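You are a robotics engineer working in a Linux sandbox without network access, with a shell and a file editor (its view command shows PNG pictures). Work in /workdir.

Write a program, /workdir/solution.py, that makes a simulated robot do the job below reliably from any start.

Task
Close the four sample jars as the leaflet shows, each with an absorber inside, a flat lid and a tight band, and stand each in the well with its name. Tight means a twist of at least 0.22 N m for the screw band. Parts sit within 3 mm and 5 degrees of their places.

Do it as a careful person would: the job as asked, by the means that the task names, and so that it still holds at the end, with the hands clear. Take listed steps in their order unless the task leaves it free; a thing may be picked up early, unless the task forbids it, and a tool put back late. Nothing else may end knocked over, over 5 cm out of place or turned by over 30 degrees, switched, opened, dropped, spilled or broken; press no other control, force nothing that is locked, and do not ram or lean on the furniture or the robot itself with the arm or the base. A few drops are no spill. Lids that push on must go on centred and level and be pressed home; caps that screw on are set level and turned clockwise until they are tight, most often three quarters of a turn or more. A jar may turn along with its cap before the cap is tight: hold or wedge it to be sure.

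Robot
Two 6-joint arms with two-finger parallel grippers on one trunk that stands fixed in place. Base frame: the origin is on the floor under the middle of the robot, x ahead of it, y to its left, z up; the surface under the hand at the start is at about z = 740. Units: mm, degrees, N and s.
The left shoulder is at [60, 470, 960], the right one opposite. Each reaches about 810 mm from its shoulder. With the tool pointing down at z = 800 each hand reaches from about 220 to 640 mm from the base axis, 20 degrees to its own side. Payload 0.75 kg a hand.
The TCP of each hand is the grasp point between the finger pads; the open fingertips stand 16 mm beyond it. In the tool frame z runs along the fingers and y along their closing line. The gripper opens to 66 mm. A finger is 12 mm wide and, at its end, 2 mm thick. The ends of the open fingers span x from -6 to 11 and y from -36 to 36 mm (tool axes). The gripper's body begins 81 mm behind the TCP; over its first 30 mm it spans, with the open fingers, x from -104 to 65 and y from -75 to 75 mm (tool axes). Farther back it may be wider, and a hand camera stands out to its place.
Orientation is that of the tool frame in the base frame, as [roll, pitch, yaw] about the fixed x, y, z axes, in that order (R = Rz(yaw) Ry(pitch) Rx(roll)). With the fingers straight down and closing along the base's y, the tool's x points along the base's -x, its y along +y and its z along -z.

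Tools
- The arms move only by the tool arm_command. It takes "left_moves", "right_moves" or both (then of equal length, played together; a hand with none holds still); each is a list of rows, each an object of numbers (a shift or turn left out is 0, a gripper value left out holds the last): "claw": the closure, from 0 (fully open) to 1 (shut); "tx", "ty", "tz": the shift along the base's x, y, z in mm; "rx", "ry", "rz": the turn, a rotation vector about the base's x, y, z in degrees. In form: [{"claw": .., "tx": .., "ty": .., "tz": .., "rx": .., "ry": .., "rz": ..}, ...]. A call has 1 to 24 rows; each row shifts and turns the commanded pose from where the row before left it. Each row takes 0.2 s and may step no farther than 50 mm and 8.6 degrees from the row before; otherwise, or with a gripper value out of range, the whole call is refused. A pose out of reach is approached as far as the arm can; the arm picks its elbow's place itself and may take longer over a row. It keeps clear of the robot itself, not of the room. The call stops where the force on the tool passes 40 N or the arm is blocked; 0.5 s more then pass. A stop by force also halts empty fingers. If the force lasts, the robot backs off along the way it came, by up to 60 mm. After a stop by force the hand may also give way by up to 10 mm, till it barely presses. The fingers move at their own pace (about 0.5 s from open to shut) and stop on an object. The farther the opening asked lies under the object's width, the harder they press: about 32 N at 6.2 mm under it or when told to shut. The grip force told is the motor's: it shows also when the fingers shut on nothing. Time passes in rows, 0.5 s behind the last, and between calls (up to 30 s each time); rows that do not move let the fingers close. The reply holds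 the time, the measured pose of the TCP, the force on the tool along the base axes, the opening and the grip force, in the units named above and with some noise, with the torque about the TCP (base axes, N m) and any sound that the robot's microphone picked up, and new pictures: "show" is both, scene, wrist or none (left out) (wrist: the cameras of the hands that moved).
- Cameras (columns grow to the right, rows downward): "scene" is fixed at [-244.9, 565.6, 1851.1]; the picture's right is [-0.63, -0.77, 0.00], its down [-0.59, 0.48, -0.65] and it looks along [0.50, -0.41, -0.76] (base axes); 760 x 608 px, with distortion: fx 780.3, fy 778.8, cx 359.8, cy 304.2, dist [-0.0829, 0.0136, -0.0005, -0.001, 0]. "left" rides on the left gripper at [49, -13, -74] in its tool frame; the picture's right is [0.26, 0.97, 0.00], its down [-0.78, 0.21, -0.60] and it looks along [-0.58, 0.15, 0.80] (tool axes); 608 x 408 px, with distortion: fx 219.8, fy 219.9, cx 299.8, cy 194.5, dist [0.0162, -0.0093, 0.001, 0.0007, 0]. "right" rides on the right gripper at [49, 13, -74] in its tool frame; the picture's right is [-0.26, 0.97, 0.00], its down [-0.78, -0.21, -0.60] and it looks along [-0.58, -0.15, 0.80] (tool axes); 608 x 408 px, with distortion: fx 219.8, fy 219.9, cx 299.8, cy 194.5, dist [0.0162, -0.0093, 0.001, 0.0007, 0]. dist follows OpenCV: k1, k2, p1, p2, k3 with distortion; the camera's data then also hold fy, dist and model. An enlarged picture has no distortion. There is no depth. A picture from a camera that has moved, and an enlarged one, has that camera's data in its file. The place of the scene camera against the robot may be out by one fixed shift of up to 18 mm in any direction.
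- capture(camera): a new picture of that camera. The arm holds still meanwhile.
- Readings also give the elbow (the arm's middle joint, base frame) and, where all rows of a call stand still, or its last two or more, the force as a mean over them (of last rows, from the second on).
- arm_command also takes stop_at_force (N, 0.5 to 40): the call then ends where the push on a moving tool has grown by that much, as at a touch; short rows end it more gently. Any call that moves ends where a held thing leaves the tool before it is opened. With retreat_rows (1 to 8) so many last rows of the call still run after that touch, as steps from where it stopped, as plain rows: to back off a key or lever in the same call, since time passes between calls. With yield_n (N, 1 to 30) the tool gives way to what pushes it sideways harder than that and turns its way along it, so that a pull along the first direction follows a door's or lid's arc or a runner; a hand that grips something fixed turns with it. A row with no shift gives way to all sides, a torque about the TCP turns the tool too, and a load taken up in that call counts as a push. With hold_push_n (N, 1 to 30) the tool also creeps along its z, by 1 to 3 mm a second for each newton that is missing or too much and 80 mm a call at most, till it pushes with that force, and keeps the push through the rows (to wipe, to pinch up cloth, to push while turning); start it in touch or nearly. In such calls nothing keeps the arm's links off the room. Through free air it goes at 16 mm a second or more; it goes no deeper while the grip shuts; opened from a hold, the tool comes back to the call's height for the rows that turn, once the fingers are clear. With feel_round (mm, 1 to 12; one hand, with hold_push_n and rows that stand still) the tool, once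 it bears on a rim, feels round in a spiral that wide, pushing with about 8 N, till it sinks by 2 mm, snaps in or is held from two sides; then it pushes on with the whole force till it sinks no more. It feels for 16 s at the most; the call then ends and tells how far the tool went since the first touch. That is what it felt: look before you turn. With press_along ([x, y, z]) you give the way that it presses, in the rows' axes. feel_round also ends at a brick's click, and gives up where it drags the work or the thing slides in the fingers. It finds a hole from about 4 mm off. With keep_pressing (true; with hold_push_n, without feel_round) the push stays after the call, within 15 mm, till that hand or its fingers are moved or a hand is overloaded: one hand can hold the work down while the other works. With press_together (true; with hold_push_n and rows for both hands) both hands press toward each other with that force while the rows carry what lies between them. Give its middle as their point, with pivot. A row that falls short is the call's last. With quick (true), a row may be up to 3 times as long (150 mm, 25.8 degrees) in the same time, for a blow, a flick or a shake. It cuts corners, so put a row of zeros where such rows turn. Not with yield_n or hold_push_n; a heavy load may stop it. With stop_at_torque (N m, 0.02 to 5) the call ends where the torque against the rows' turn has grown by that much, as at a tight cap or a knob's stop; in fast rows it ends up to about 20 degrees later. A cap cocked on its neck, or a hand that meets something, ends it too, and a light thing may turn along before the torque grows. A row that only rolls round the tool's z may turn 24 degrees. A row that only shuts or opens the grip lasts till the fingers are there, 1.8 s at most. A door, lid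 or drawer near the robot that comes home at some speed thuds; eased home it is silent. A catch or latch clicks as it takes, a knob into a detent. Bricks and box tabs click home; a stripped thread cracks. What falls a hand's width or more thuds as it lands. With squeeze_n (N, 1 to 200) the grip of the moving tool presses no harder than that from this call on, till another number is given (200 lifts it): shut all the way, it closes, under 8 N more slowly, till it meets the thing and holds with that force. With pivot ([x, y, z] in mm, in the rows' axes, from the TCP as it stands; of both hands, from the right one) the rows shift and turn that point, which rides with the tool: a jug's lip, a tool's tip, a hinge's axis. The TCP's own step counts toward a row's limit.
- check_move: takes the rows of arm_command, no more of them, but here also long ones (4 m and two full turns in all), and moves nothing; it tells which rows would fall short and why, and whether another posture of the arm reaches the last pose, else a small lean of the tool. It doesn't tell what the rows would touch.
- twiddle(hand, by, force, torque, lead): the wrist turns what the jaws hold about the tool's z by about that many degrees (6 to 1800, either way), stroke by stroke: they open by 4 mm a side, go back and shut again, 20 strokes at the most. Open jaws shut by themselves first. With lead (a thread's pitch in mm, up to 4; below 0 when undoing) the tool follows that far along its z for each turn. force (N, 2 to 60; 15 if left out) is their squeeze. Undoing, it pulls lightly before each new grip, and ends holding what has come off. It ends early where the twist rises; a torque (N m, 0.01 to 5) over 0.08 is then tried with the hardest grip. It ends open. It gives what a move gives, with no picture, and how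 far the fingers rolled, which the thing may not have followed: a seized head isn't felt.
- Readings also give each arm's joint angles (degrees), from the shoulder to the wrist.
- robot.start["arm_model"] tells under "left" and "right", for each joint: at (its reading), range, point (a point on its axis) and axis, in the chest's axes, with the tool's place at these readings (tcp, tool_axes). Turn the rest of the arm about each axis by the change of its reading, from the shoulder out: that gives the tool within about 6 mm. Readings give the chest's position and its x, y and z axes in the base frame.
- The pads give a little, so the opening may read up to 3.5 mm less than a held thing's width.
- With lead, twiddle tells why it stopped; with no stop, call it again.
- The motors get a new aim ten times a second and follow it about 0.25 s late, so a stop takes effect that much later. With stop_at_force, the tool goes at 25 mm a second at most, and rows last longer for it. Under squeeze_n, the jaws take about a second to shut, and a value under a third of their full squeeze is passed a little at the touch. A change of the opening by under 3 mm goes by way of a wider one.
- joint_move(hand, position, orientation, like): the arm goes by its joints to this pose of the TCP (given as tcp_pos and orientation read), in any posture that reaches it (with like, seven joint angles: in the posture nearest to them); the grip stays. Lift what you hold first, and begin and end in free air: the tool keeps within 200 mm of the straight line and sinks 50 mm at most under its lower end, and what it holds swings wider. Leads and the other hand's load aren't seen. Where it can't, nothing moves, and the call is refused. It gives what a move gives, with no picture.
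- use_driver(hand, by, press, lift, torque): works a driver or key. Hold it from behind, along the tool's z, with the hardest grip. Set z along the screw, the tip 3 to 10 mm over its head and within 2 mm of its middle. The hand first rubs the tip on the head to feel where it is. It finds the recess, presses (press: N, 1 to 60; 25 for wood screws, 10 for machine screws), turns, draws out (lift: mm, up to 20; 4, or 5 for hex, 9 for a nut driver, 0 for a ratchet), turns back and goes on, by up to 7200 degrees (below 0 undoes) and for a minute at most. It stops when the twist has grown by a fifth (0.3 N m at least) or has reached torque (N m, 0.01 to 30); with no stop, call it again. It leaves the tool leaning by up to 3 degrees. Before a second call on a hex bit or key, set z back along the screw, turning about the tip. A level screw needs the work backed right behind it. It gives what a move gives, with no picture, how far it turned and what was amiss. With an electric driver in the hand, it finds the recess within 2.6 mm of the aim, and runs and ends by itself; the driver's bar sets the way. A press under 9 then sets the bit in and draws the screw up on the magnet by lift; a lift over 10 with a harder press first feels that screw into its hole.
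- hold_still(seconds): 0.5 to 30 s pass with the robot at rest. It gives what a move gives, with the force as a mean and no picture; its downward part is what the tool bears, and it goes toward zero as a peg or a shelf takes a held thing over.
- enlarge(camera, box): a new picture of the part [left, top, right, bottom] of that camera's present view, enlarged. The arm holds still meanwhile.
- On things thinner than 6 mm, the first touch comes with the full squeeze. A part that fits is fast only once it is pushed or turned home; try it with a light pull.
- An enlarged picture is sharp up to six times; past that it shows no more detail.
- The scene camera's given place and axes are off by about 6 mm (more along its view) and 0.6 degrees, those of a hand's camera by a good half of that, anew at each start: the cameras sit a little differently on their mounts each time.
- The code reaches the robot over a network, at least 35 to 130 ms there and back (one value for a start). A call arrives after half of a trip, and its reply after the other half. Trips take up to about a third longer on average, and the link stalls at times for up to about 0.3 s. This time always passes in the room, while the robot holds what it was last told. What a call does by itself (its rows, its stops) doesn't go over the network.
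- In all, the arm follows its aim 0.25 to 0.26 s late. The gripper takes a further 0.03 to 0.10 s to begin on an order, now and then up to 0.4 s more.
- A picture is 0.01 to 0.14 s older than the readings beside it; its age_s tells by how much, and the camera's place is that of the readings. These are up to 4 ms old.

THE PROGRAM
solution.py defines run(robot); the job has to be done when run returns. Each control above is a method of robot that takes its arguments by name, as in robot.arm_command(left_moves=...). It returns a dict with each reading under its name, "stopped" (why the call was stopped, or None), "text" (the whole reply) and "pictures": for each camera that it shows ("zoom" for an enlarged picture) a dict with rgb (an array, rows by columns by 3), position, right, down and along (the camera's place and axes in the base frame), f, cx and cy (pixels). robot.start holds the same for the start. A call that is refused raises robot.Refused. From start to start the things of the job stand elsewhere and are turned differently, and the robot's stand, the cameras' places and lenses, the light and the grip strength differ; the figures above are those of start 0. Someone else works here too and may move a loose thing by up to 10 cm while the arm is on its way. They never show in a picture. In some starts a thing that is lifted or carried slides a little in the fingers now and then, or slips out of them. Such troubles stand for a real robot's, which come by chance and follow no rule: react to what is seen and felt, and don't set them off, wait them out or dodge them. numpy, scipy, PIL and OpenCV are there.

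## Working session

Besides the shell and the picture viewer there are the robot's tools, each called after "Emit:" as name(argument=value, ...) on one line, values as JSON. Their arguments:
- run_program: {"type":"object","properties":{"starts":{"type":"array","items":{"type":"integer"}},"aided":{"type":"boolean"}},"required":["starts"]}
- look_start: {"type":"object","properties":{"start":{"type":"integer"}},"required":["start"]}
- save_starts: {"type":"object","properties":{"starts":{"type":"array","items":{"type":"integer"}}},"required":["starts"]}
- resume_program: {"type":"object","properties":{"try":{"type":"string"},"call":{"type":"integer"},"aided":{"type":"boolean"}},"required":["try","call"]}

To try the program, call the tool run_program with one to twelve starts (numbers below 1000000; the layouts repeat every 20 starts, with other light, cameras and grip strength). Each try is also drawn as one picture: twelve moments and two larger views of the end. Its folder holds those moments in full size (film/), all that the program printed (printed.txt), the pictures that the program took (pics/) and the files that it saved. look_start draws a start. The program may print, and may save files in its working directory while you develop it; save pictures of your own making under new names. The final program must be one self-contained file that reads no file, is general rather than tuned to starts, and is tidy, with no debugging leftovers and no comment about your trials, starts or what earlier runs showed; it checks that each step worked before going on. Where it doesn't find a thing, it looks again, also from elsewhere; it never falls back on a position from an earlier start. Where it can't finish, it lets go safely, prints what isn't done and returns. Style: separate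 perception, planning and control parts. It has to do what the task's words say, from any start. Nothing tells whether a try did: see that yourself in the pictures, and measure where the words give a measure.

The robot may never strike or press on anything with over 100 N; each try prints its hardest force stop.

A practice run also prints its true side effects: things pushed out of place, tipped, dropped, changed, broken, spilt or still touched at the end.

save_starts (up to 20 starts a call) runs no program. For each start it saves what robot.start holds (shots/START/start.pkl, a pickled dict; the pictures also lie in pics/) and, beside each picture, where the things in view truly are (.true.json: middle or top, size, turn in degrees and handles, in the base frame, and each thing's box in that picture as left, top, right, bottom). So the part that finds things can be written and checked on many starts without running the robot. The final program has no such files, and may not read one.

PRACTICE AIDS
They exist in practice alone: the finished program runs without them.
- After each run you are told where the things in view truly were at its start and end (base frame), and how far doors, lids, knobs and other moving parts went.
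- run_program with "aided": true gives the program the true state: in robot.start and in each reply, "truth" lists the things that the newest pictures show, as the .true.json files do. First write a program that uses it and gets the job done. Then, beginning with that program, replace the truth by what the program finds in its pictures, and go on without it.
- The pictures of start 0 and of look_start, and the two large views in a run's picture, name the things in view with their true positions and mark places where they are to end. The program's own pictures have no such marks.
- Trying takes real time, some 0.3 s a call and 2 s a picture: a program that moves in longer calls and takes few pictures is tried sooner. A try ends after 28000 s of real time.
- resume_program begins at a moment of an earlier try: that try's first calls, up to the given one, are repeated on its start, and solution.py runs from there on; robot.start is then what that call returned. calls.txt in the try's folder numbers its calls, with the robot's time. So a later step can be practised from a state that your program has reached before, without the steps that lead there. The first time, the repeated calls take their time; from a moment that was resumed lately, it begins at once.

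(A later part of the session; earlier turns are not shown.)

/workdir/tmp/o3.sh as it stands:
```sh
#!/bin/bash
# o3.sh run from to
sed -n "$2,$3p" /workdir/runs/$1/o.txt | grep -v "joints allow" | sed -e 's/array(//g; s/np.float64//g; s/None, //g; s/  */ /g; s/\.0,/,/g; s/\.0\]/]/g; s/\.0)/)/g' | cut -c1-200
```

Emit:
run_program(starts=[152,153,155,157,158,159,163,166,171,182,184,193], aided=true)

```text
start 152: the program ran to its end; ended at 2313 s after 1339 calls; force stops 0; side effects: none; picture: runs/043_start152/film.png
truly, at the start (base frame, mm): jar holder middle [420.0, 35.0, 753.0], turned 93.0 degrees; tomato jar middle [399.0, 178.0, 776.0], turned -22.0 degrees; small absorber sachet middle [474.0, 423.0, 760.0], turned -80.0 degrees; flat lid middle [401.0, -173.0, 766.0], turned -86.0 degrees; spinach jar middle [303.0, 320.0, 784.0], turned -133.0 degrees; small absorber sachet middle [483.0, 368.0, 760.0], turned -80.0 degrees; flat lid middle [490.0, -166.0, 766.0], turned -86.0 degrees; pumpkin jar middle [240.0, 58.0, 769.0], turned -78.0 degrees; small absorber sachet middle [493.0, 313.0, 760.0], turned -80.0 degrees; flat lid middle [497.0, -255.0, 766.0], turned -86.0 degrees; beet jar middle [285.0, 213.0, 784.0], turned 41.0 degrees; small absorber sachet middle [502.0, 258.0, 760.0], turned -80.0 degrees; flat lid middle [504.0, -343.0, 766.0], turned -86.0 degrees; screw band middle [409.0, -243.0, 762.0], turned -89.0 degrees; screw band middle [291.0, -303.0, 762.0], turned 116.0 degrees; screw band middle [428.0, -373.0, 762.0], turned 23.0 degrees
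truly, at the end (base frame, mm): jar holder middle [421.0, 46.0, 753.0], turned 93.0 degrees; tomato jar middle [371.0, -1.0, 779.0], turned -56.0 degrees; flat lid middle [371.0, -1.0, 807.0], turned -118.0 degrees; spinach jar middle [367.0, 90.0, 779.0], turned -172.0 degrees; flat lid middle [455.0, 94.0, 807.0], turned -159.0 degrees; pumpkin jar middle [459.0, 3.0, 779.0], turned -155.0 degrees; flat lid middle [368.0, 90.0, 807.0], turned -93.0 degrees; beet jar middle [454.0, 94.0, 779.0], turned -1.0 degrees; flat lid middle [458.0, 3.0, 807.0], turned -89.0 degrees; screw band middle [459.0, 3.0, 805.0], turned -143.0 degrees; screw band middle [371.0, -1.0, 805.0], turned 21.0 degrees; screw band middle [454.0, 94.0, 805.0], turned -66.0 degrees; screw band middle [367.0, 90.0, 805.0], turned 133.0 degrees; jar board middle [390.0, 324.0, 747.0], turned -80.0 degrees; lid board middle [408.0, -262.0, 752.0], turned -86.0 degrees
All four jars are closed and stand in their wells.

start 153: the program ran to its end; ended at 2046 s after 1182 calls; force stops 0; side effects: none; picture: runs/043_start153/film.png
truly, at the start (base frame, mm): jar holder middle [548.0, 32.0, 753.0], turned -83.0 degrees; tomato jar middle [669.0, 313.0, 769.0], turned 149.0 degrees; small absorber sachet middle [565.0, 410.0, 760.0], turned -93.0 degrees; flat lid middle [490.0, -188.0, 766.0], turned -88.0 degrees; spinach jar middle [466.0, 449.0, 784.0], turned -63.0 degrees; small absorber sachet middle [562.0, 354.0, 760.0], turned -93.0 degrees; flat lid middle [579.0, -184.0, 766.0], turned -88.0 degrees; pumpkin jar middle [417.0, 321.0, 784.0], turned -53.0 degrees; small absorber sachet middle [560.0, 298.0, 760.0], turned -93.0 degrees; flat lid middle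 [582.0, -273.0, 766.0], turned -88.0 degrees; beet jar middle [308.0, 196.0, 776.0], turned 124.0 degrees; small absorber sachet middle [557.0, 242.0, 760.0], turned -93.0 degrees; flat lid middle [585.0, -362.0, 766.0], turned -88.0 degrees; screw band middle [393.0, -149.0, 762.0], turned -153.0 degrees; screw band middle [354.0, -47.0, 747.0], turned -21.0 degrees; screw band middle [348.0, -364.0, 757.0], turned -141.0 degrees
truly, at the end (base frame, mm): jar holder middle [537.0, 40.0, 753.0], turned -85.0 degrees; tomato jar middle [584.0, 91.0, 779.0], turned 73.0 degrees; flat lid middle [505.0, -8.0, 807.0], turned -73.0 degrees; spinach jar middle [592.0, -1.0, 779.0], turned -128.0 degrees; flat lid middle [584.0, 92.0, 807.0], turned -30.0 degrees; pumpkin jar middle [496.0, 82.0, 779.0], turned -116.0 degrees; flat lid middle [495.0, 82.0, 807.0], turned -58.0 degrees; beet jar middle [504.0, -9.0, 779.0], turned -177.0 degrees; flat lid middle [592.0, 0.0, 807.0], turned -61.0 degrees; screw band middle [584.0, 91.0, 805.0], turned -71.0 degrees; screw band middle [592.0, -1.0, 805.0], turned 15.0 degrees; screw band middle [504.0, -9.0, 805.0], turned 147.0 degrees; screw band middle [496.0, 82.0, 805.0], turned 55.0 degrees; jar board middle [461.0, 331.0, 747.0], turned -93.0 degrees; lid board middle [493.0, -277.0, 752.0], turned -88.0 degrees
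Setback: the jar is no longer where it was.
All four jars are closed and stand in their wells.

start 155: the program ran to its end; ended at 2253 s after 1338 calls; force stops 0; side effects: none; picture: runs/043_start155/film.png
truly, at the start (base frame, mm): jar holder middle [531.0, 119.0, 753.0], turned 170.0 degrees; tomato jar middle [328.0, 130.0, 769.0], turned 142.0 degrees; small absorber sachet middle [565.0, 501.0, 760.0], turned -75.0 degrees; flat lid middle [498.0, -103.0, 766.0], turned -91.0 degrees; spinach jar middle [360.0, 278.0, 777.0], turned -49.0 degrees; small absorber sachet middle [580.0, 447.0, 760.0], turned -75.0 degrees; flat lid middle [587.0, -103.0, 766.0], turned -91.0 degrees; pumpkin jar middle [532.0, 343.0, 784.0], turned 28.0 degrees; small absorber sachet middle [594.0, 393.0, 760.0], turned -75.0 degrees; flat lid middle [586.0, -192.0, 766.0], turned -91.0 degrees; beet jar middle [641.0, 472.0, 769.0], turned -137.0 degrees; small absorber sachet middle [609.0, 338.0, 760.0], turned -75.0 degrees; flat lid middle [585.0, -281.0, 766.0], turned -91.0 degrees; screw band middle [489.0, -223.0, 762.0], turned 172.0 degrees; screw band middle [666.0, -266.0, 747.0], turned -104.0 degrees; screw band middle [386.0, -100.0, 762.0], turned 49.0 degrees
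truly, at the end (base frame, mm): jar holder middle [523.0, 95.0, 753.0], turned 169.0 degrees; tomato jar middle [557.0, 35.0, 779.0], turned 94.0 degrees; flat lid middle [466.0, 53.0, 807.0], turned -89.0 degrees; spinach jar middle [467.0, 53.0, 779.0], turned -135.0 degrees; flat lid middle [574.0, 121.0, 807.0], turned -64.0 degrees; pumpkin jar middle [573.0, 121.0, 779.0], turned -33.0 degrees; flat lid middle [484.0, 137.0, 807.0], turned -44.0 degrees; beet jar middle [484.0, 138.0, 779.0], turned 164.0 degrees; flat lid middle [556.0, 35.0, 807.0], turned -95.0 degrees; screw band middle [467.0, 53.0, 805.0], turned 168.0 degrees; screw band middle [573.0, 121.0, 805.0], turned -70.0 degrees; screw band middle [557.0, 35.0, 805.0], turned 22.0 degrees; screw band middle [484.0, 138.0, 805.0], turned 52.0 degrees; jar board middle [490.0, 394.0, 747.0], turned -75.0 degrees; lid board middle [497.0, -192.0, 752.0], turned -91.0 degrees
All four jars are closed and stand in their wells.

start 157: the program ran to its end; ended at 2513 s after 1442 calls; force stops 0; side effects: none; picture: runs/043_start157/film.png
truly, at the start (base frame, mm): jar holder middle [509.0, 33.0, 753.0], turned -87.0 degrees; tomato jar middle [542.0, 318.0, 784.0], turned 126.0 degrees; small absorber sachet middle [621.0, 456.0, 760.0], turned -90.0 degrees; flat lid middle [450.0, -136.0, 766.0], turned -85.0 degrees; spinach jar middle [678.0, 423.0, 777.0], turned -81.0 degrees; small absorber sachet middle [621.0, 400.0, 760.0], turned -90.0 degrees; flat lid middle [539.0, -128.0, 766.0], turned -85.0 degrees; pumpkin jar middle [468.0, 447.0, 784.0], turned 91.0 degrees; small absorber sachet middle [622.0, 344.0, 760.0], turned -90.0 degrees; flat lid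 middle [547.0, -216.0, 766.0], turned -85.0 degrees; beet jar middle [323.0, 129.0, 769.0], turned 12.0 degrees; small absorber sachet middle [622.0, 288.0, 760.0], turned -90.0 degrees; flat lid middle [555.0, -305.0, 766.0], turned -85.0 degrees; screw band middle [323.0, 27.0, 747.0], turned 26.0 degrees; screw band middle [329.0, -275.0, 762.0], turned -156.0 degrees; screw band middle [339.0, -94.0, 760.0], turned -51.0 degrees
truly, at the end (base frame, mm): jar holder middle [501.0, 41.0, 753.0], turned -88.0 degrees; tomato jar middle [551.0, 90.0, 779.0], turned 79.0 degrees; flat lid middle [467.0, -6.0, 807.0], turned -105.0 degrees; spinach jar middle [554.0, -3.0, 779.0], turned -58.0 degrees; flat lid middle [551.0, 91.0, 807.0], turned -118.0 degrees; pumpkin jar middle [476.0, 284.0, 784.0], turned 136.0 degrees; flat lid middle [476.0, 284.0, 812.0], turned 19.0 degrees; beet jar middle [466.0, -6.0, 779.0], turned -38.0 degrees; flat lid middle [554.0, -3.0, 807.0], turned -62.0 degrees; screw band middle [551.0, 90.0, 805.0], turned -88.0 degrees; screw band middle [554.0, -3.0, 805.0], turned 130.0 degrees; screw band middle [466.0, -6.0, 805.0], turned -132.0 degrees; screw band middle [476.0, 284.0, 814.0], turned 107.0 degrees; jar board middle [521.0, 372.0, 747.0], turned -89.0 degrees; lid board middle [459.0, -224.0, 752.0], turned -85.0 degrees
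Setback: the pumpkin jar is not ready for its band.
Setback: the pumpkin jar is not ready for its band.
Setback: the pumpkin jar is not ready for its band.
Setback: the pumpkin jar is not ready for its band.
Not done: the pumpkin jar is not tight.

start 158: the program ran to its end; ended at 2045 s after 1203 calls; force stops 0; side effects: none; picture: runs/043_start158/film.png
truly, at the start (base frame, mm): jar holder middle [496.0, 18.0, 753.0], turned 8.0 degrees; tomato jar middle [485.0, 498.0, 769.0], turned 47.0 degrees; small absorber sachet middle [493.0, 421.0, 760.0], turned -77.0 degrees; flat lid middle [432.0, -203.0, 766.0], turned -100.0 degrees; spinach jar middle [314.0, 148.0, 777.0], turned -130.0 degrees; small absorber sachet middle [506.0, 367.0, 760.0], turned -77.0 degrees; flat lid middle [519.0, -218.0, 766.0], turned -100.0 degrees; pumpkin jar middle [334.0, -10.0, 769.0], turned -99.0 degrees; small absorber sachet middle [518.0, 312.0, 760.0], turned -77.0 degrees; flat lid middle [504.0, -306.0, 766.0], turned -100.0 degrees; beet jar middle [395.0, 361.0, 784.0], turned -52.0 degrees; small absorber sachet middle [530.0, 258.0, 760.0], turned -77.0 degrees; flat lid middle [488.0, -394.0, 766.0], turned -100.0 degrees; screw band middle [345.0, -157.0, 762.0], turned 34.0 degrees; screw band middle [299.0, -268.0, 762.0], turned 153.0 degrees; screw band middle [289.0, -382.0, 762.0], turned 171.0 degrees
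truly, at the end (base frame, mm): jar holder middle [492.0, 26.0, 753.0], turned 7.0 degrees; tomato jar middle [440.0, 72.0, 779.0], turned -60.0 degrees; flat lid middle [542.0, -2.0, 807.0], turned -140.0 degrees; spinach jar middle [530.0, 84.0, 779.0], turned 73.0 degrees; flat lid middle [530.0, 85.0, 807.0], turned 28.0 degrees; pumpkin jar middle [450.0, -15.0, 779.0], turned -131.0 degrees; flat lid middle [440.0, 72.0, 807.0], turned -132.0 degrees; beet jar middle [542.0, -3.0, 779.0], turned -122.0 degrees; flat lid middle [450.0, -14.0, 807.0], turned -84.0 degrees; screw band middle [530.0, 84.0, 805.0], turned 111.0 degrees; screw band middle [440.0, 72.0, 805.0], turned 23.0 degrees; screw band middle [542.0, -3.0, 805.0], turned 64.0 degrees; screw band middle [450.0, -15.0, 805.0], turned 169.0 degrees; jar board middle [414.0, 318.0, 747.0], turned -77.0 degrees; lid board middle [416.0, -290.0, 752.0], turned -100.0 degrees
All four jars are closed and stand in their wells.

start 159: the program ran to its end; ended at 2276 s after 1316 calls; force stops 0; side effects: none; picture: runs/043_start159/film.png
truly, at the start (base frame, mm): jar holder middle [479.0, 77.0, 753.0], turned 178.0 degrees; tomato jar middle [685.0, 425.0, 769.0], turned 113.0 degrees; small absorber sachet middle [568.0, 436.0, 760.0], turned -87.0 degrees; flat lid middle [451.0, -103.0, 766.0], turned -93.0 degrees; spinach jar middle [480.0, 341.0, 784.0], turned 176.0 degrees; small absorber sachet middle [571.0, 380.0, 760.0], turned -87.0 degrees; flat lid middle [540.0, -107.0, 766.0], turned -93.0 degrees; pumpkin jar middle [467.0, 518.0, 769.0], turned 179.0 degrees; small absorber sachet middle [574.0, 324.0, 760.0], turned -87.0 degrees; flat lid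 middle [536.0, -196.0, 766.0], turned -93.0 degrees; beet jar middle [324.0, 146.0, 769.0], turned 81.0 degrees; small absorber sachet middle [577.0, 268.0, 760.0], turned -87.0 degrees; flat lid middle [532.0, -285.0, 766.0], turned -93.0 degrees; screw band middle [352.0, -154.0, 762.0], turned -20.0 degrees; screw band middle [344.0, -310.0, 762.0], turned 49.0 degrees; screw band middle [443.0, -285.0, 762.0], turned -117.0 degrees
truly, at the end (base frame, mm): jar holder middle [469.0, 78.0, 753.0], turned 176.0 degrees; tomato jar middle [511.0, 23.0, 779.0], turned -77.0 degrees; flat lid middle [511.0, 23.0, 807.0], turned 123.0 degrees; spinach jar middle [420.0, 30.0, 779.0], turned 25.0 degrees; flat lid middle [516.0, 111.0, 807.0], turned -88.0 degrees; pumpkin jar middle [517.0, 111.0, 779.0], turned 72.0 degrees; flat lid middle [425.0, 116.0, 807.0], turned 136.0 degrees; beet jar middle [425.0, 116.0, 779.0], turned -126.0 degrees; flat lid middle [420.0, 29.0, 807.0], turned -155.0 degrees; screw band middle [425.0, 116.0, 805.0], turned -158.0 degrees; screw band middle [420.0, 30.0, 805.0], turned -20.0 degrees; screw band middle [511.0, 23.0, 805.0], turned 150.0 degrees; screw band middle [517.0, 111.0, 805.0], turned -155.0 degrees; jar board middle [473.0, 347.0, 747.0], turned -87.0 degrees; lid board middle [447.0, -192.0, 752.0], turned -93.0 degrees
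Setback: the jar is no longer where it was.
All four jars are closed and stand in their wells.

start 163: the program ran to its end; ended at 4737 s after 2827 calls; force stops 0; side effects: none; picture: runs/043_start163/film.png
truly, at the start (base frame, mm): jar holder middle [554.0, 82.0, 753.0], turned -13.0 degrees; tomato jar middle [341.0, 83.0, 769.0], turned 166.0 degrees; small absorber sachet middle [620.0, 426.0, 760.0], turned -88.0 degrees; flat lid middle [492.0, -163.0, 766.0], turned -99.0 degrees; spinach jar middle [371.0, 282.0, 778.0], turned -109.0 degrees; small absorber sachet middle [622.0, 370.0, 760.0], turned -88.0 degrees; flat lid middle [580.0, -177.0, 766.0], turned -99.0 degrees; pumpkin jar middle [568.0, 250.0, 784.0], turned -116.0 degrees; small absorber sachet middle [623.0, 314.0, 760.0], turned -88.0 degrees; flat lid middle [566.0, -265.0, 766.0], turned -99.0 degrees; beet jar middle [614.0, 529.0, 769.0], turned 12.0 degrees; small absorber sachet middle [625.0, 258.0, 760.0], turned -88.0 degrees; flat lid middle [552.0, -353.0, 766.0], turned -99.0 degrees; screw band middle [366.0, -44.0, 747.0], turned 100.0 degrees; screw band middle [379.0, -155.0, 762.0], turned -49.0 degrees; screw band middle [321.0, -348.0, 756.0], turned 85.0 degrees
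truly, at the end (base frame, mm): jar holder middle [554.0, 82.0, 753.0], turned -13.0 degrees; tomato jar middle [521.0, 142.0, 779.0], turned -164.0 degrees; small absorber sachet middle [516.0, 136.0, 787.0], turned -44.0 degrees; flat lid middle [434.0, -203.0, 757.0], turned -99.0 degrees; spinach jar middle [610.0, 122.0, 779.0], turned 25.0 degrees; small absorber sachet middle [502.0, 65.0, 787.0], turned 169.0 degrees; flat lid middle [416.0, -284.0, 757.0], turned -69.0 degrees; pumpkin jar middle [500.0, 58.0, 779.0], turned -130.0 degrees; small absorber sachet middle [603.0, 119.0, 787.0], turned -68.0 degrees; flat lid middle [498.0, -298.0, 757.0], turned -100.0 degrees; beet jar middle [591.0, 37.0, 779.0], turned -109.0 degrees; small absorber sachet middle [584.0, 36.0, 787.0], turned -92.0 degrees; flat lid middle [465.0, -459.0, 742.0], turned -117.0 degrees; screw band middle [366.0, -44.0, 747.0], turned 100.0 degrees; screw band middle [380.0, -154.0, 762.0], turned -49.0 degrees; screw band middle [321.0, -348.0, 756.0], turned 85.0 degrees
Setback: no place to look from.
Setback: no place to look from.
Setback: no place to look from.
Setback: no place to look from.
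Setback: no place to look from.
Setback: no place to look from.
Setback: no place to look from.
Setback: no place to look from.
Setback: no place to look from.
Setback: no place to look from.
Setback: no place to look from.
Setback: the lid is no longer where it was.
Setback: the lid is no longer where it was.
Setback: the lid is no longer where it was.
Setback: no lid is to be had.
Setback: no lid is to be had.
Setback: no lid is to be had.
Not done: the spinach jar has no lid; the tomato jar has no lid; the beet jar has no lid; the pumpkin jar has no lid.

start 166: the program ran to its end; ended at 2075 s after 1258 calls; force stops 0; side effects: none; picture: runs/043_start166/film.png
truly, at the start (base frame, mm): jar holder middle [491.0, 45.0, 753.0], turned -8.0 degrees; tomato jar middle [337.0, 231.0, 769.0], turned 115.0 degrees; small absorber sachet middle [556.0, 475.0, 760.0], turned -77.0 degrees; flat lid middle [470.0, -132.0, 766.0], turned -90.0 degrees; spinach jar middle [476.0, 226.0, 777.0], turned 23.0 degrees; small absorber sachet middle [569.0, 421.0, 760.0], turned -77.0 degrees; flat lid middle [559.0, -132.0, 766.0], turned -90.0 degrees; pumpkin jar middle [486.0, 487.0, 784.0], turned 17.0 degrees; small absorber sachet middle [582.0, 366.0, 760.0], turned -77.0 degrees; flat lid middle [559.0, -221.0, 766.0], turned -90.0 degrees; beet jar middle [353.0, 336.0, 784.0], turned 89.0 degrees; small absorber sachet middle [595.0, 312.0, 760.0], turned -77.0 degrees; flat lid middle [559.0, -310.0, 766.0], turned -90.0 degrees; screw band middle [398.0, -392.0, 747.0], turned 164.0 degrees; screw band middle [574.0, -407.0, 747.0], turned -150.0 degrees; screw band middle [476.0, -243.0, 762.0], turned -104.0 degrees
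truly, at the end (base frame, mm): jar holder middle [479.0, 39.0, 753.0], turned -9.0 degrees; tomato jar middle [441.0, 98.0, 779.0], turned -109.0 degrees; flat lid middle [517.0, -3.0, 807.0], turned -100.0 degrees; spinach jar middle [532.0, 84.0, 779.0], turned -85.0 degrees; flat lid middle [532.0, 83.0, 807.0], turned 118.0 degrees; pumpkin jar middle [427.0, 12.0, 779.0], turned -76.0 degrees; flat lid middle [441.0, 98.0, 807.0], turned 46.0 degrees; beet jar middle [517.0, -4.0, 779.0], turned 50.0 degrees; flat lid middle [427.0, 12.0, 807.0], turned -73.0 degrees; screw band middle [441.0, 98.0, 805.0], turned -111.0 degrees; screw band middle [517.0, -4.0, 805.0], turned -135.0 degrees; screw band middle [427.0, 12.0, 805.0], turned -108.0 degrees; screw band middle [532.0, 84.0, 805.0], turned 68.0 degrees; jar board middle [478.0, 370.0, 747.0], turned -76.0 degrees; lid board middle [470.0, -221.0, 752.0], turned -90.0 degrees
Setback: the left arm stopped: stopped in row 6 (left hand): the held thing left the tool; the commanded pose is now the measured one.
All four jars are closed and stand in their wells.

start 171: the program ran to its end; ended at 2042 s after 1232 calls; force stops 0; side effects: none; picture: runs/043_start171/film.png
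truly, at the start (base frame, mm): jar holder middle [422.0, 33.0, 753.0], turned 111.0 degrees; tomato jar middle [661.0, 365.0, 777.0], turned 79.0 degrees; small absorber sachet middle [605.0, 410.0, 760.0], turned -94.0 degrees; flat lid middle [495.0, -189.0, 766.0], turned -96.0 degrees; spinach jar middle [442.0, 356.0, 784.0], turned -43.0 degrees; small absorber sachet middle [601.0, 354.0, 760.0], turned -94.0 degrees; flat lid middle [584.0, -198.0, 766.0], turned -96.0 degrees; pumpkin jar middle [403.0, 259.0, 784.0], turned 73.0 degrees; small absorber sachet middle [597.0, 298.0, 760.0], turned -94.0 degrees; flat lid middle [575.0, -287.0, 766.0], turned -96.0 degrees; beet jar middle [599.0, 481.0, 769.0], turned -133.0 degrees; small absorber sachet middle [593.0, 242.0, 760.0], turned -94.0 degrees; flat lid middle [566.0, -375.0, 766.0], turned -96.0 degrees; screw band middle [368.0, -142.0, 757.0], turned 100.0 degrees; screw band middle [424.0, -276.0, 762.0], turned 108.0 degrees; screw band middle [314.0, -281.0, 747.0], turned 20.0 degrees
truly, at the end (base frame, mm): jar holder middle [405.0, 30.0, 753.0], turned 111.0 degrees; tomato jar middle [373.0, -31.0, 779.0], turned -59.0 degrees; flat lid middle [341.0, 55.0, 807.0], turned -78.0 degrees; spinach jar middle [340.0, 55.0, 779.0], turned -129.0 degrees; flat lid middle [421.0, 86.0, 807.0], turned -41.0 degrees; pumpkin jar middle [455.0, 1.0, 779.0], turned 45.0 degrees; flat lid middle [455.0, 1.0, 807.0], turned -63.0 degrees; beet jar middle [422.0, 87.0, 779.0], turned 162.0 degrees; flat lid middle [374.0, -31.0, 807.0], turned -71.0 degrees; screw band middle [422.0, 87.0, 805.0], turned -3.0 degrees; screw band middle [455.0, 1.0, 805.0], turned -119.0 degrees; screw band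 middle [340.0, 55.0, 805.0], turned -117.0 degrees; screw band middle [373.0, -31.0, 805.0], turned 158.0 degrees; jar board middle [499.0, 333.0, 747.0], turned -94.0 degrees; lid board middle [486.0, -278.0, 752.0], turned -96.0 degrees
All four jars are closed and stand in their wells.

start 182: the program ran to its end; ended at 2021 s after 1190 calls; force stops 0; side effects: none; picture: runs/043_start182/film.png
truly, at the start (base frame, mm): jar holder middle [473.0, 66.0, 753.0], turned 91.0 degrees; tomato jar middle [461.0, 210.0, 776.0], turned -142.0 degrees; small absorber sachet middle [586.0, 439.0, 760.0], turned -90.0 degrees; flat lid middle [492.0, -154.0, 766.0], turned -88.0 degrees; spinach jar middle [524.0, 375.0, 784.0], turned -136.0 degrees; small absorber sachet middle [586.0, 383.0, 760.0], turned -90.0 degrees; flat lid middle [581.0, -151.0, 766.0], turned -88.0 degrees; pumpkin jar middle [666.0, 388.0, 769.0], turned 124.0 degrees; small absorber sachet middle [586.0, 327.0, 760.0], turned -90.0 degrees; flat lid middle [583.0, -240.0, 766.0], turned -88.0 degrees; beet jar middle [316.0, 362.0, 769.0], turned -5.0 degrees; small absorber sachet middle [586.0, 271.0, 760.0], turned -90.0 degrees; flat lid middle [586.0, -329.0, 766.0], turned -88.0 degrees; screw band middle [395.0, -115.0, 762.0], turned -108.0 degrees; screw band middle [454.0, -378.0, 762.0], turned -94.0 degrees; screw band middle [308.0, -263.0, 747.0], turned 6.0 degrees
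truly, at the end (base frame, mm): jar holder middle [463.0, 65.0, 753.0], turned 89.0 degrees; tomato jar middle [410.0, 21.0, 779.0], turned -141.0 degrees; flat lid middle [410.0, 20.0, 807.0], turned -90.0 degrees; spinach jar middle [411.0, 111.0, 779.0], turned 165.0 degrees; flat lid middle [498.0, 111.0, 807.0], turned -46.0 degrees; pumpkin jar middle [497.0, 19.0, 779.0], turned 65.0 degrees; flat lid middle [411.0, 112.0, 807.0], turned -58.0 degrees; beet jar middle [499.0, 111.0, 779.0], turned -54.0 degrees; flat lid middle [497.0, 19.0, 807.0], turned -58.0 degrees; screw band middle [411.0, 111.0, 805.0], turned -67.0 degrees; screw band middle [497.0, 19.0, 805.0], turned -9.0 degrees; screw band middle [410.0, 21.0, 805.0], turned -1.0 degrees; screw band middle [499.0, 111.0, 805.0], turned -19.0 degrees; jar board middle [486.0, 355.0, 747.0], turned -90.0 degrees; lid board middle [494.0, -243.0, 752.0], turned -88.0 degrees
Setback: the jar is no longer where it was.
All four jars are closed and stand in their wells.

start 184: the program ran to its end; ended at 2151 s after 1225 calls; force stops 0; side effects: none; picture: runs/043_start184/film.png
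truly, at the start (base frame, mm): jar holder middle [548.0, 75.0, 753.0], turned -86.0 degrees; tomato jar middle [452.0, 342.0, 784.0], turned -174.0 degrees; small absorber sachet middle [613.0, 415.0, 760.0], turned -104.0 degrees; flat lid middle [434.0, -117.0, 766.0], turned -83.0 degrees; spinach jar middle [491.0, 511.0, 776.0], turned 76.0 degrees; small absorber sachet middle [599.0, 361.0, 760.0], turned -104.0 degrees; flat lid middle [523.0, -107.0, 766.0], turned -83.0 degrees; pumpkin jar middle [453.0, 218.0, 776.0], turned -90.0 degrees; small absorber sachet middle [585.0, 307.0, 760.0], turned -104.0 degrees; flat lid middle [533.0, -195.0, 766.0], turned -83.0 degrees; beet jar middle [345.0, 254.0, 778.0], turned -21.0 degrees; small absorber sachet middle [572.0, 252.0, 760.0], turned -104.0 degrees; flat lid middle [544.0, -283.0, 766.0], turned -83.0 degrees; screw band middle [666.0, -288.0, 747.0], turned 157.0 degrees; screw band middle [384.0, 59.0, 747.0], turned -109.0 degrees; screw band middle [442.0, -286.0, 762.0], turned 157.0 degrees
truly, at the end (base frame, mm): jar holder middle [536.0, 68.0, 753.0], turned -88.0 degrees; tomato jar middle [585.0, 116.0, 779.0], turned 112.0 degrees; flat lid middle [500.0, 22.0, 807.0], turned -106.0 degrees; spinach jar middle [588.0, 24.0, 779.0], turned -90.0 degrees; flat lid middle [585.0, 117.0, 807.0], turned -141.0 degrees; pumpkin jar middle [497.0, 112.0, 779.0], turned -95.0 degrees; flat lid middle [496.0, 113.0, 807.0], turned -119.0 degrees; beet jar middle [501.0, 21.0, 779.0], turned -16.0 degrees; flat lid middle [588.0, 24.0, 807.0], turned -69.0 degrees; screw band middle [497.0, 112.0, 805.0], turned 130.0 degrees; screw band middle [585.0, 116.0, 805.0], turned 137.0 degrees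; screw band middle [588.0, 24.0, 805.0], turned -148.0 degrees; screw band middle [501.0, 21.0, 805.0], turned -179.0 degrees; jar board middle [495.0, 358.0, 747.0], turned -104.0 degrees; lid board middle [445.0, -206.0, 752.0], turned -83.0 degrees
Setback: the band is no longer where it was.
All four jars are closed and stand in their wells.

start 193: the program ran to its end; ended at 2061 s after 1201 calls; force stops 0; side effects: none; picture: runs/043_start193/film.png
truly, at the start (base frame, mm): jar holder middle [548.0, 32.0, 753.0], turned -83.0 degrees; tomato jar middle [669.0, 313.0, 769.0], turned 149.0 degrees; small absorber sachet middle [565.0, 410.0, 760.0], turned -93.0 degrees; flat lid middle [490.0, -188.0, 766.0], turned -88.0 degrees; spinach jar middle [466.0, 449.0, 784.0], turned -63.0 degrees; small absorber sachet middle [562.0, 354.0, 760.0], turned -93.0 degrees; flat lid middle [579.0, -184.0, 766.0], turned -88.0 degrees; pumpkin jar middle [417.0, 321.0, 784.0], turned -53.0 degrees; small absorber sachet middle [560.0, 298.0, 760.0], turned -93.0 degrees; flat lid middle [582.0, -273.0, 766.0], turned -88.0 degrees; beet jar middle [308.0, 196.0, 776.0], turned 124.0 degrees; small absorber sachet middle [557.0, 242.0, 760.0], turned -93.0 degrees; flat lid middle [585.0, -362.0, 766.0], turned -88.0 degrees; screw band middle [393.0, -149.0, 762.0], turned -153.0 degrees; screw band middle [354.0, -47.0, 747.0], turned -21.0 degrees; screw band middle [348.0, -364.0, 757.0], turned -141.0 degrees
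truly, at the end (base frame, mm): jar holder middle [549.0, 43.0, 753.0], turned -84.0 degrees; tomato jar middle [595.0, 94.0, 779.0], turned 68.0 degrees; flat lid middle [517.0, -6.0, 807.0], turned -73.0 degrees; spinach jar middle [604.0, 3.0, 779.0], turned -123.0 degrees; flat lid middle [595.0, 94.0, 807.0], turned -37.0 degrees; pumpkin jar middle [508.0, 85.0, 779.0], turned -91.0 degrees; flat lid middle [507.0, 85.0, 807.0], turned -37.0 degrees; beet jar middle [517.0, -6.0, 779.0], turned 166.0 degrees; flat lid middle [605.0, 3.0, 807.0], turned -57.0 degrees; screw band middle [595.0, 94.0, 805.0], turned -76.0 degrees; screw band middle [508.0, 85.0, 805.0], turned 22.0 degrees; screw band middle [604.0, 3.0, 805.0], turned 59.0 degrees; screw band middle [517.0, -6.0, 805.0], turned 12.0 degrees; jar board middle [460.0, 331.0, 747.0], turned -93.0 degrees; lid board middle [493.0, -277.0, 752.0], turned -88.0 degrees
All four jars are closed and stand in their wells.
```

```bash
cd /workdir; tmp/o3.sh 043_start163 1 125 | cut -c1-190; grep -n "=====\|!!" runs/043_start157/o.txt | grep -B1 -A1 "!!"
```

```text
===== calibrate [] call 0 real 0 cpu 1
pic 0 t=4 call=3 calibrate
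pic 1 t=8 call=6 calibrate
pic 2 t=11 call=8 calibrate/search_holder
pic 3 t=14 call=10 calibrate
pic 4 t=20 call=12 calibrate
pic 5 t=23 call=14 calibrate
pic 6 t=28 call=16 calibrate
pic 7 t=32 call=18 calibrate
pic 8 t=35 call=20 calibrate
pic 9 t=44 call=23 calibrate
pic 10 t=48 call=25 calibrate
pic 11 t=51 call=27 calibrate
pic 12 t=57 call=29 calibrate
pic 13 t=61 call=31 calibrate
pic 14 t=68 call=34 calibrate
cal [[-0.24, 0.04, -0.26, 0.53, -0.4 , 0.22, -2.74, 0.71, 5.06, -0.11, -0.37, -0. ]), [ 0.02, -0.02, 0.06, -0.28, -0.79, -0.18, -7.38, -4.11, 3.42, 0.11, -0.02, 0.01])] [556.69 81.83 766. ]
===== survey [] call 34 real 57 cpu 7
pic 15 t=76 call=37 survey
pic 16 t=78 call=39 survey
pic 17 t=81 call=41 survey
pic 18 t=84 call=43 survey
pic 19 t=86 call=45 survey
pic 20 t=91 call=48 survey
pic 21 t=94 call=50 survey
pic 22 t=97 call=52 survey
pic 23 t=99 call=54 survey
 refit None moved None TRUE ([366, -44, 747], 100, 0)
 refit None moved None TRUE ([366, -44, 747], 100, 0)
 refit ('band', [384.9, 298.2, 761.3]), 'tilt', 29.8, 'q', 0.63) moved [ 4.8 0.3 -0. ] TRUE ([366, -44, 747], 100, 0)
 refit ('band', [348.2, 81.9, 765.9]), 'tilt', 21.8, 'q', 0.72) moved [-1. 0.6 2.7] TRUE ([366, -44, 747], 100, 0)
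 refit None moved None TRUE ([366, -44, 747], 100, 0)
 refit ('band', [399.6, 235.1, 764.7]), 'tilt', 25.7, 'q', 0.66) moved [-0.4 0.2 0. ] TRUE ([366, -44, 747], 100, 0)
 refit None moved None TRUE ([366, -44, 747], 100, 0)
 refit None moved None TRUE ([366, -44, 747], 100, 0)
 refit None moved None TRUE ([366, -44, 747], 100, 0)
 refit ('band', [502.1, 58.8, 763.9]), 'tilt', 21.8, 'q', 0.68) moved [-0.3 0.4 0.7] TRUE ([366, -44, 747], 100, 0)
 refit ('band', [586.2, 266. , 762. ]), 'tilt', 20.7, 'q', 0.63) moved [ 0.2 -0.1 -0.3] TRUE ([366, -44, 747], 100, 0)
 refit None moved None TRUE ([366, -44, 747], 100, 0)
 refit None moved None TRUE ([366, -44, 747], 100, 0)
 refit ('band', [623.9, 535.5, 768.6]), 'tilt', 15, 'q', 0.79) moved [-0.8 -1. 1.9] TRUE ([366, -44, 747], 100, 0)
 refit None moved None TRUE ([366, -44, 747], 100, 0)
 refit None moved None TRUE ([366, -44, 747], 100, 0)
 refit None moved None TRUE ([366, -44, 747], 100, 0)
 refit None moved None TRUE ([366, -44, 747], 100, 0)
 refit ('band', [363.4, 264. , 761.3]), 'tilt', 15.7, 'q', 0.62) moved [-0.5 -0.5 0.1] TRUE ([366, -44, 747], 100, 0)
 refit None moved None TRUE ([366, -44, 747], 100, 0)
 refit None moved None TRUE ([366, -44, 747], 100, 0)
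 refit None moved None TRUE ([366, -44, 747], 100, 0)
 refit None moved None TRUE ([366, -44, 747], 100, 0)
 refit None moved None TRUE ([366, -44, 747], 100, 0)
 refit None moved None TRUE ([366, -44, 747], 100, 0)
 refit None moved None TRUE ([366, -44, 747], 100, 0)
 refit None moved None TRUE ([366, -44, 747], 100, 0)
 refit None moved None TRUE ([366, -44, 747], 100, 0)
 refit None moved None TRUE ([366, -44, 747], 100, 0)
 refit None moved None TRUE ([366, -44, 747], 100, 0)
 refit None moved None TRUE ([321, -348, 756], 85, 20)
 refit None moved None TRUE ([321, -348, 756], 85, 20)
 refit None moved None TRUE ([321, -348, 756], 85, 20)
 refit None moved None TRUE ([321, -348, 756], 85, 20)
 refit ('band', [592.4, 37.4, 762.5]), 'tilt', 8.1, 'q', 0.63) moved [ 3. -1. -0.2] TRUE ([366, -44, 747], 100, 0)
 refit ('band', [342.3, 92.8, 766.8]), 'tilt', 27.1, 'q', 0.74) moved [-0.4 -1.7 2.1] TRUE ([366, -44, 747], 100, 0)
 refit ('band', [463.8, 18.4, 763.8]), 'tilt', 24.4, 'q', 0.63) moved [ 0.1 -0.5 0. ] TRUE ([366, -44, 747], 100, 0)
 refit None moved None TRUE ([321, -348, 756], 85, 20)
 refit None moved None TRUE ([321, -348, 756], 85, 20)
 refit None moved None TRUE ([379, -155, 762], -49, 0)
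 refit None moved None TRUE ([321, -348, 756], 85, 20)
 refit None moved None TRUE ([321, -348, 756], 85, 20)
 refit None moved None TRUE ([321, -348, 756], 85, 20)
 refit None moved None TRUE ([321, -348, 756], 85, 20)
 refit None moved None TRUE ([321, -348, 756], 85, 20)
 refit None moved None TRUE ([321, -348, 756], 85, 20)
survey 
 ('band', [399.6, 235.1, 764.7]), 'tilt', 25.7, 'q', 0.66) 
 ('band', [ 321.6, -349.2, 759.4]), 'tilt', 18.5, 'q', 0.92) 
 ('band', [ 387.7, -149.6, 753.7]), 'tilt', 0, 'q', 0.98) 
 ('band', [368.3, -43.8, 751.5]), 'tilt', 0, 'q', 0.9) 
 ('band', [ 555.9, -440. , 751.7]), 'tilt', 0.1, 'q', 0.94) 
 ('jar', 'tomato', [343.4, 83.1, 781. ]), 'tilt', 0, 'q', 0.8) 
 ('jar', 'spinach', [371.1, 288.2, 781. ]), 'tilt', 0, 'q', 0.69) 
 ('jar', 'pumpkin', [570.4, 249.1, 781. ]), 'tilt', 0, 'q', 0.88) 
 ('jar', 'beet', [615.6, 530.1, 781. ]), 'tilt', 0, 'q', 0.59) 
 ('lid', [ 495.1, -163.3, 766.5]), 'tilt', 0.1, 'q', 1) 
 ('lid', [ 568.8, -265.8, 766.5]), 'tilt', 0, 'q', 1) 
 ('lid', [ 555.6, -353.9, 766.3]), 'tilt', 0, 'q', 1) 
 ('lid', [ 582.3, -177.7, 766.5]), 'tilt', 0, 'q', 1) 
 ('sachet', [626.9, 255.1, 768. ]), 'tilt', 0, 'q', 0.8) 
 ('sachet', [624.2, 313.6, 768. ]), 'tilt', 0, 'q', 0.8) 
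 ('sachet', [622.3, 369.1, 768. ]), 'tilt', 0, 'q', 0.8) 
 ('sachet', [620.3, 426.5, 768. ]), 'tilt', 0, 'q', 0.8)
===== fetch_holder [] call 54 real 209 cpu 33
pic 24 t=131 call=57 fetch_holder/look_at_holder
 holder ([556.9, 82.2, 765.2]), -12.7, 435, (0.89)) TRUE ([554, 82, 753], -13, 0)
pic 25 t=134 call=59 fetch_holder/clear_way/inspect
 near ('jar', 'tomato', [344.7, 83.3, 774.5]), 'tilt', 0.1, 'q', 0.97) TRUE ([341, 83, 769], 166, 0)
pic 26 t=137 call=62 fetch_holder/clear_way/shift_aside/pick
 refit ('jar', 'tomato', [344.7, 83.7, 774.3]), 'tilt', 0.1, 'q', 0.98) moved [-0. 0.4 -0.2] TRUE ([341, 83, 769], 166, 0)
 slid to [-1.2 0.7 -0.7] ['come_round', 'approach']
 trim [ 0.32 -0.67 1.77] F [ 4.8 -6.8 1.8]
 grip 0.0 -> 54.5 at [346.44 80.09 787.31] lean 0 F [ 9.4 -11. 3.9] q [54. 39. 86. -1. 56. -6.]
pic 27 t=154 call=71 fetch_holder/clear_way/shift_aside/put_aside/bring_over/check_hold
 refit ('jar', 'tomato', [485. , 275.9, 809.4]), 'tilt', 0.6, 'q', 0.97) moved [ 0.3 0.4 -0.2] TRUE ([482, 275, 804], -164, 0)
 held ('jar', 'tomato', [485. , 275.9, 809.4]), 'tilt', 0.6, 'q', 0.97) in tool [ 4.06 0.45 13.19] w 54.5
 slid to [1.4 0.4 1.3] ['put_aside', 'approach']
 trim [-0.44 0.65 -0.55] F [ 6.8 -4.1 0.9]
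 RELEASE left jar [483.67, 276.6, 789.72] tilt 0.5 TRUE ([481, 276, 785], -165, 1) None None
 grip 63.5 -> 63.8 at [486.7 274.95 802.92] lean 0 F [-2.6 1. 0.7] q [25. 35. 90. -0. 56. -6.]
pic 28 t=176 call=83 fetch_holder/clear_way/inspect
 refit None moved None TRUE ([366, -44, 747], 100, 0)
 refit None moved None TRUE ([366, -44, 747], 100, 0)
 refit None moved None TRUE ([366, -44, 747], 100, 0)
 near None TRUE ([366, -44, 747], 100, 0)
pic 29 t=183 call=87 fetch_holder/clear_way/inspect
 refit None moved None TRUE ([366, -44, 747], 100, 0)
 refit None moved None TRUE ([366, -44, 747], 100, 0)
 near None TRUE ([366, -44, 747], 100, 0)
!! Setback: no place to look from.
 grip 66.0 -> 65.7 at [368.15 172.06 840.79] lean 43 F [-2.3 -5.2 3.7] q [65. 59. 46. -1. 33. 1.]
pic 30 t=196 call=92 fetch_holder/look_at_holder
 holder ([556.7, 82.2, 765.1]), -12.7, 433, (0.89)) TRUE ([554, 82, 753], -13, 0)
pic 31 t=206 call=96 fetch_holder/clear_way/inspect
 refit None moved None TRUE ([366, -44, 747], 100, 0)
 refit None moved None TRUE ([366, -44, 747], 100, 0)
 near None TRUE ([366, -44, 747], 100, 0)
955:===== tighten ['pumpkin'] call 1236 real 1577 cpu 83
1061:!! Setback: the pumpkin jar is not ready for its band.
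1081:!! Setback: the pumpkin jar is not ready for its band.
1094:!! Setback: the pumpkin jar is not ready for its band.
1107:!! Setback: the pumpkin jar is not ready for its band.
1109:===== return_holder [] call 1420 real 1829 cpu 131
--
1119:===== rest ['right'] call 1441 real 1864 cpu 134
1120:!! Not done: the pumpkin jar is not tight.
```

```bash
cd /workdir; cat src/c_calibration.py; sed -n 238,304p src/d_planning.py; grep -n "class Body" -A45 src/a_geometry.py
```

```text
# ===================================================================== calibration


class Body:
    """An arm as it truly is: its chain, the offsets of its joint readings, and its camera's mount."""

    SPREAD = np.r_[1.5, 1.0, 1.0, 4.0, 1.5, 4.0, [4.0] * 3, [0.3] * 3]

    def __init__(self, start, hand):
        self.chain = Chain(start, hand)
        self.lens = View(start["pictures"][hand], np.eye(4))
        tool = pose(start[hand + "_tcp_pos"], from_rpy(start[hand + "_orientation"]))
        self.stated_mount = inv(tool) @ stated_camera(start["pictures"][hand])
        self.set(np.zeros(12))

    def set(self, errors):
        self.errors, self.offsets = errors, errors[:6]
        self.mount = pose(self.stated_mount[:3, 3] + errors[6:9], rot(errors[9:]) @ self.stated_mount[:3, :3])

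    def tool(self, q):
        return self.chain.forward(q + self.offsets)

    def camera(self, q):
        return self.tool(q) @ self.mount

    def joints(self, T):
        return self.chain.inverse(T) - self.offsets


class Calibration:
    """Fits both bodies, and the holder's place, to sightings of the holder and of the fingertips."""

    def __init__(self, bodies):
        self.bodies = bodies
        self.sightings, self.fingertips, self.places = [], [], []

    def holder(self, place=-1):
        x, y, yaw = self.places[place]
        return pose((x, y, HOLDER_Z), rot_z(yaw))

    def add_fingertips(self, hand, view, tips):
        self.fingertips.append((hand, view.local(tips)))

    def add_holder(self, hand, q, view, fit, moved):
        """moved: the holder does not stand where it stood at the sighting before."""
        if moved or not self.places:
            self.places.append(np.r_[fit.position[:2], azimuth(fit.pose[:3, 0])])
        floor = np.diag([0.3] * 3 + [0.08] * 3) ** 2
        whiten = np.linalg.cholesky(np.linalg.inv(np.linalg.inv(fit.information + 1e-4 * np.eye(6)) + floor)).T
        self.sightings.append((hand, q, inv(view.camera) @ fit.pose, whiten, len(self.places) - 1))

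    def residuals(self, x):
        for k, hand in enumerate(HANDS):
            self.bodies[hand].set(x[12 * k:12 * k + 12])
        self.places = list(x[24:].reshape(-1, 3))
        parts = [x[:24] / np.tile(Body.SPREAD, 2)]
        for hand, tips in self.fingertips:
            parts.append((apply(self.bodies[hand].mount, tips) - [0, 0, TIP_Z]) / [0.25, 0.2, 0.4])
        for hand, q, relative, whiten, place in self.sightings:
            seen, holder = self.bodies[hand].camera(q) @ relative, self.holder(place)
            parts.append(whiten @ np.r_[seen[:3, 3] - holder[:3, 3], rotvec(seen[:3, :3] @ holder[:3, :3].T)])
        return np.concatenate(parts)

    def solve(self):
        """Fit all; gives each holder sighting's misfit in units of its expected error."""
        x = np.concatenate([self.bodies[hand].errors for hand in HANDS] + self.places)
        x = least_squares(self.residuals, x, loss="soft_l1", f_scale=2.0, x_scale="jac", max_nfev=25).x
        misfit = self.residuals(x)[24 + 3 * len(self.fingertips):]
        return np.sqrt((misfit.reshape(-1, 6) ** 2).mean(1))
def reach_cost(bodies, holder):
    """How hard it is for the left hand to stand upright over each well, and the right to lean over it."""
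    left, right = (max(norm((well(holder, name) - bodies[hand].chain.shoulder)[:2]) for name in WELLS) for hand in HANDS)
    return np.inf if left > 582 or right > 715 else (max(0, left - 550) / 14) ** 2 + (max(0, right - 675) / 18) ** 2


def plan_working_place(bodies, table, holder, things):
    """Where the holder should stand for both hands to reach its wells."""
    options = [(reach_cost(bodies, holder), holder)]
    for x in range(340, 451, 10):
        for y in range(20, 131, 10):
            place = pose((x, y, holder[2, 3]), holder[:3, :3])
            cost = reach_cost(bodies, place) + 1 + norm((place - holder)[:2, 3]) / 100 + (max(0, 385 - x) / 20) ** 2
            if cost < cheapest(options)[0]:
                cost += 0.03 * (corridor(table, holder, place, 7.0) & table.boards).sum()
                options.append((cost + 0.4 * len(in_the_way(table, holder, place, things)), place))
    return cheapest(options)[1]


def plan_drag(body, relief, holder, shift):
    """A grasp of the wood between two wells by which to draw the holder along."""
    hand, options = hand_points(52.0), []
    for pair in (("tomato", "spinach"), ("pumpkin", "beet"), ("tomato", "pumpkin"), ("spinach", "beet")):
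        a, b = (well(holder, name) for name in pair)
        middle = (a + b) / 2 - 2 * UP
        askew = angle_between(middle - holder[:3, 3], shift)
        for heading in azimuth(a - b) + np.array([-90, 90]):
            for lean in range(0, 31, 10):
                R = tool_axes(heading, lean)
                T = pose(middle - R @ [PAD_X, 0, 9], R)
                cost = sum(strain(body, shifted(T, way)) for way in (30 * UP, shift)) / 2
                cost += sum(relief.crowding(apply(shifted(T, f * shift), hand)) for f in (0, 0.5, 1))
                options.append((cost + (askew / 60) ** 2 + (lean / 30) ** 2, T))
    return cheapest(options)


def plan_push(body, relief, holder, home):
    """Where to set both open fingertips against a side of the holder, and how to move them, to bring it nearer home."""
    way, options = (home - holder)[:3, 3] * [1, 1, 0], []
    for axis in (0, 1):
        inward = holder[:3, axis] * np.sign(holder[:3, axis] @ way)
        along = rot_z(np.clip(angle_about(UP, inward, way), -18, 18)) @ inward
        shift = along * min(along @ way, 80.0)
        touch = holder[:3, 3] - along * (HOLDER_SIZE[axis] / 2 + 4.5) / (along @ inward) - 9 * UP
        for lean in range(0, 31, 5):
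            R = tool_axes(azimuth(inward), lean)
            T = pose(touch - 10 * inward - R @ [0, 0, TIP_Z], R)
            end = shifted(T, 10 * inward + shift)
            cost = strain(body, T) + strain(body, end) + relief.crowding(apply(T, OPEN_HAND)) + ((lean - 12) / 12) ** 2
            options.append((cost + norm(way - shift) / 5, (T, end)))
    return cheapest(options)


def plan_parking(body, relief, thing, barred=None):
    """A free, flat spot in easy reach, as the point where the thing's origin will be."""
    table, options = relief.table, []
    highest = cv2.dilate(relief.heights, np.ones((51, 51)))
    allowed = True if barred is None else cv2.dilate(barred.astype(np.uint8), np.ones((45, 45))) == 0
    for surface, z in ((table.wood, TABLE_Z), (table.boards, BOARD_Z)):
        flat = cv2.blur(surface.astype(np.float32), (39, 39)) > 0.97
        free = flat & (highest <= z + 0.1) & allowed
        for x, y in table.xy[::8, ::8][free[::8, ::8]]:
            reach = norm((x, y) - body.chain.shoulder[:2])
            if 300 < reach < 540:
                spot = np.array([x, y, z + thing.below])
                options.append((thing.apart(spot) / 200 + ((reach - 450) / 80) ** 2, spot))
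    return cheapest(options)
```

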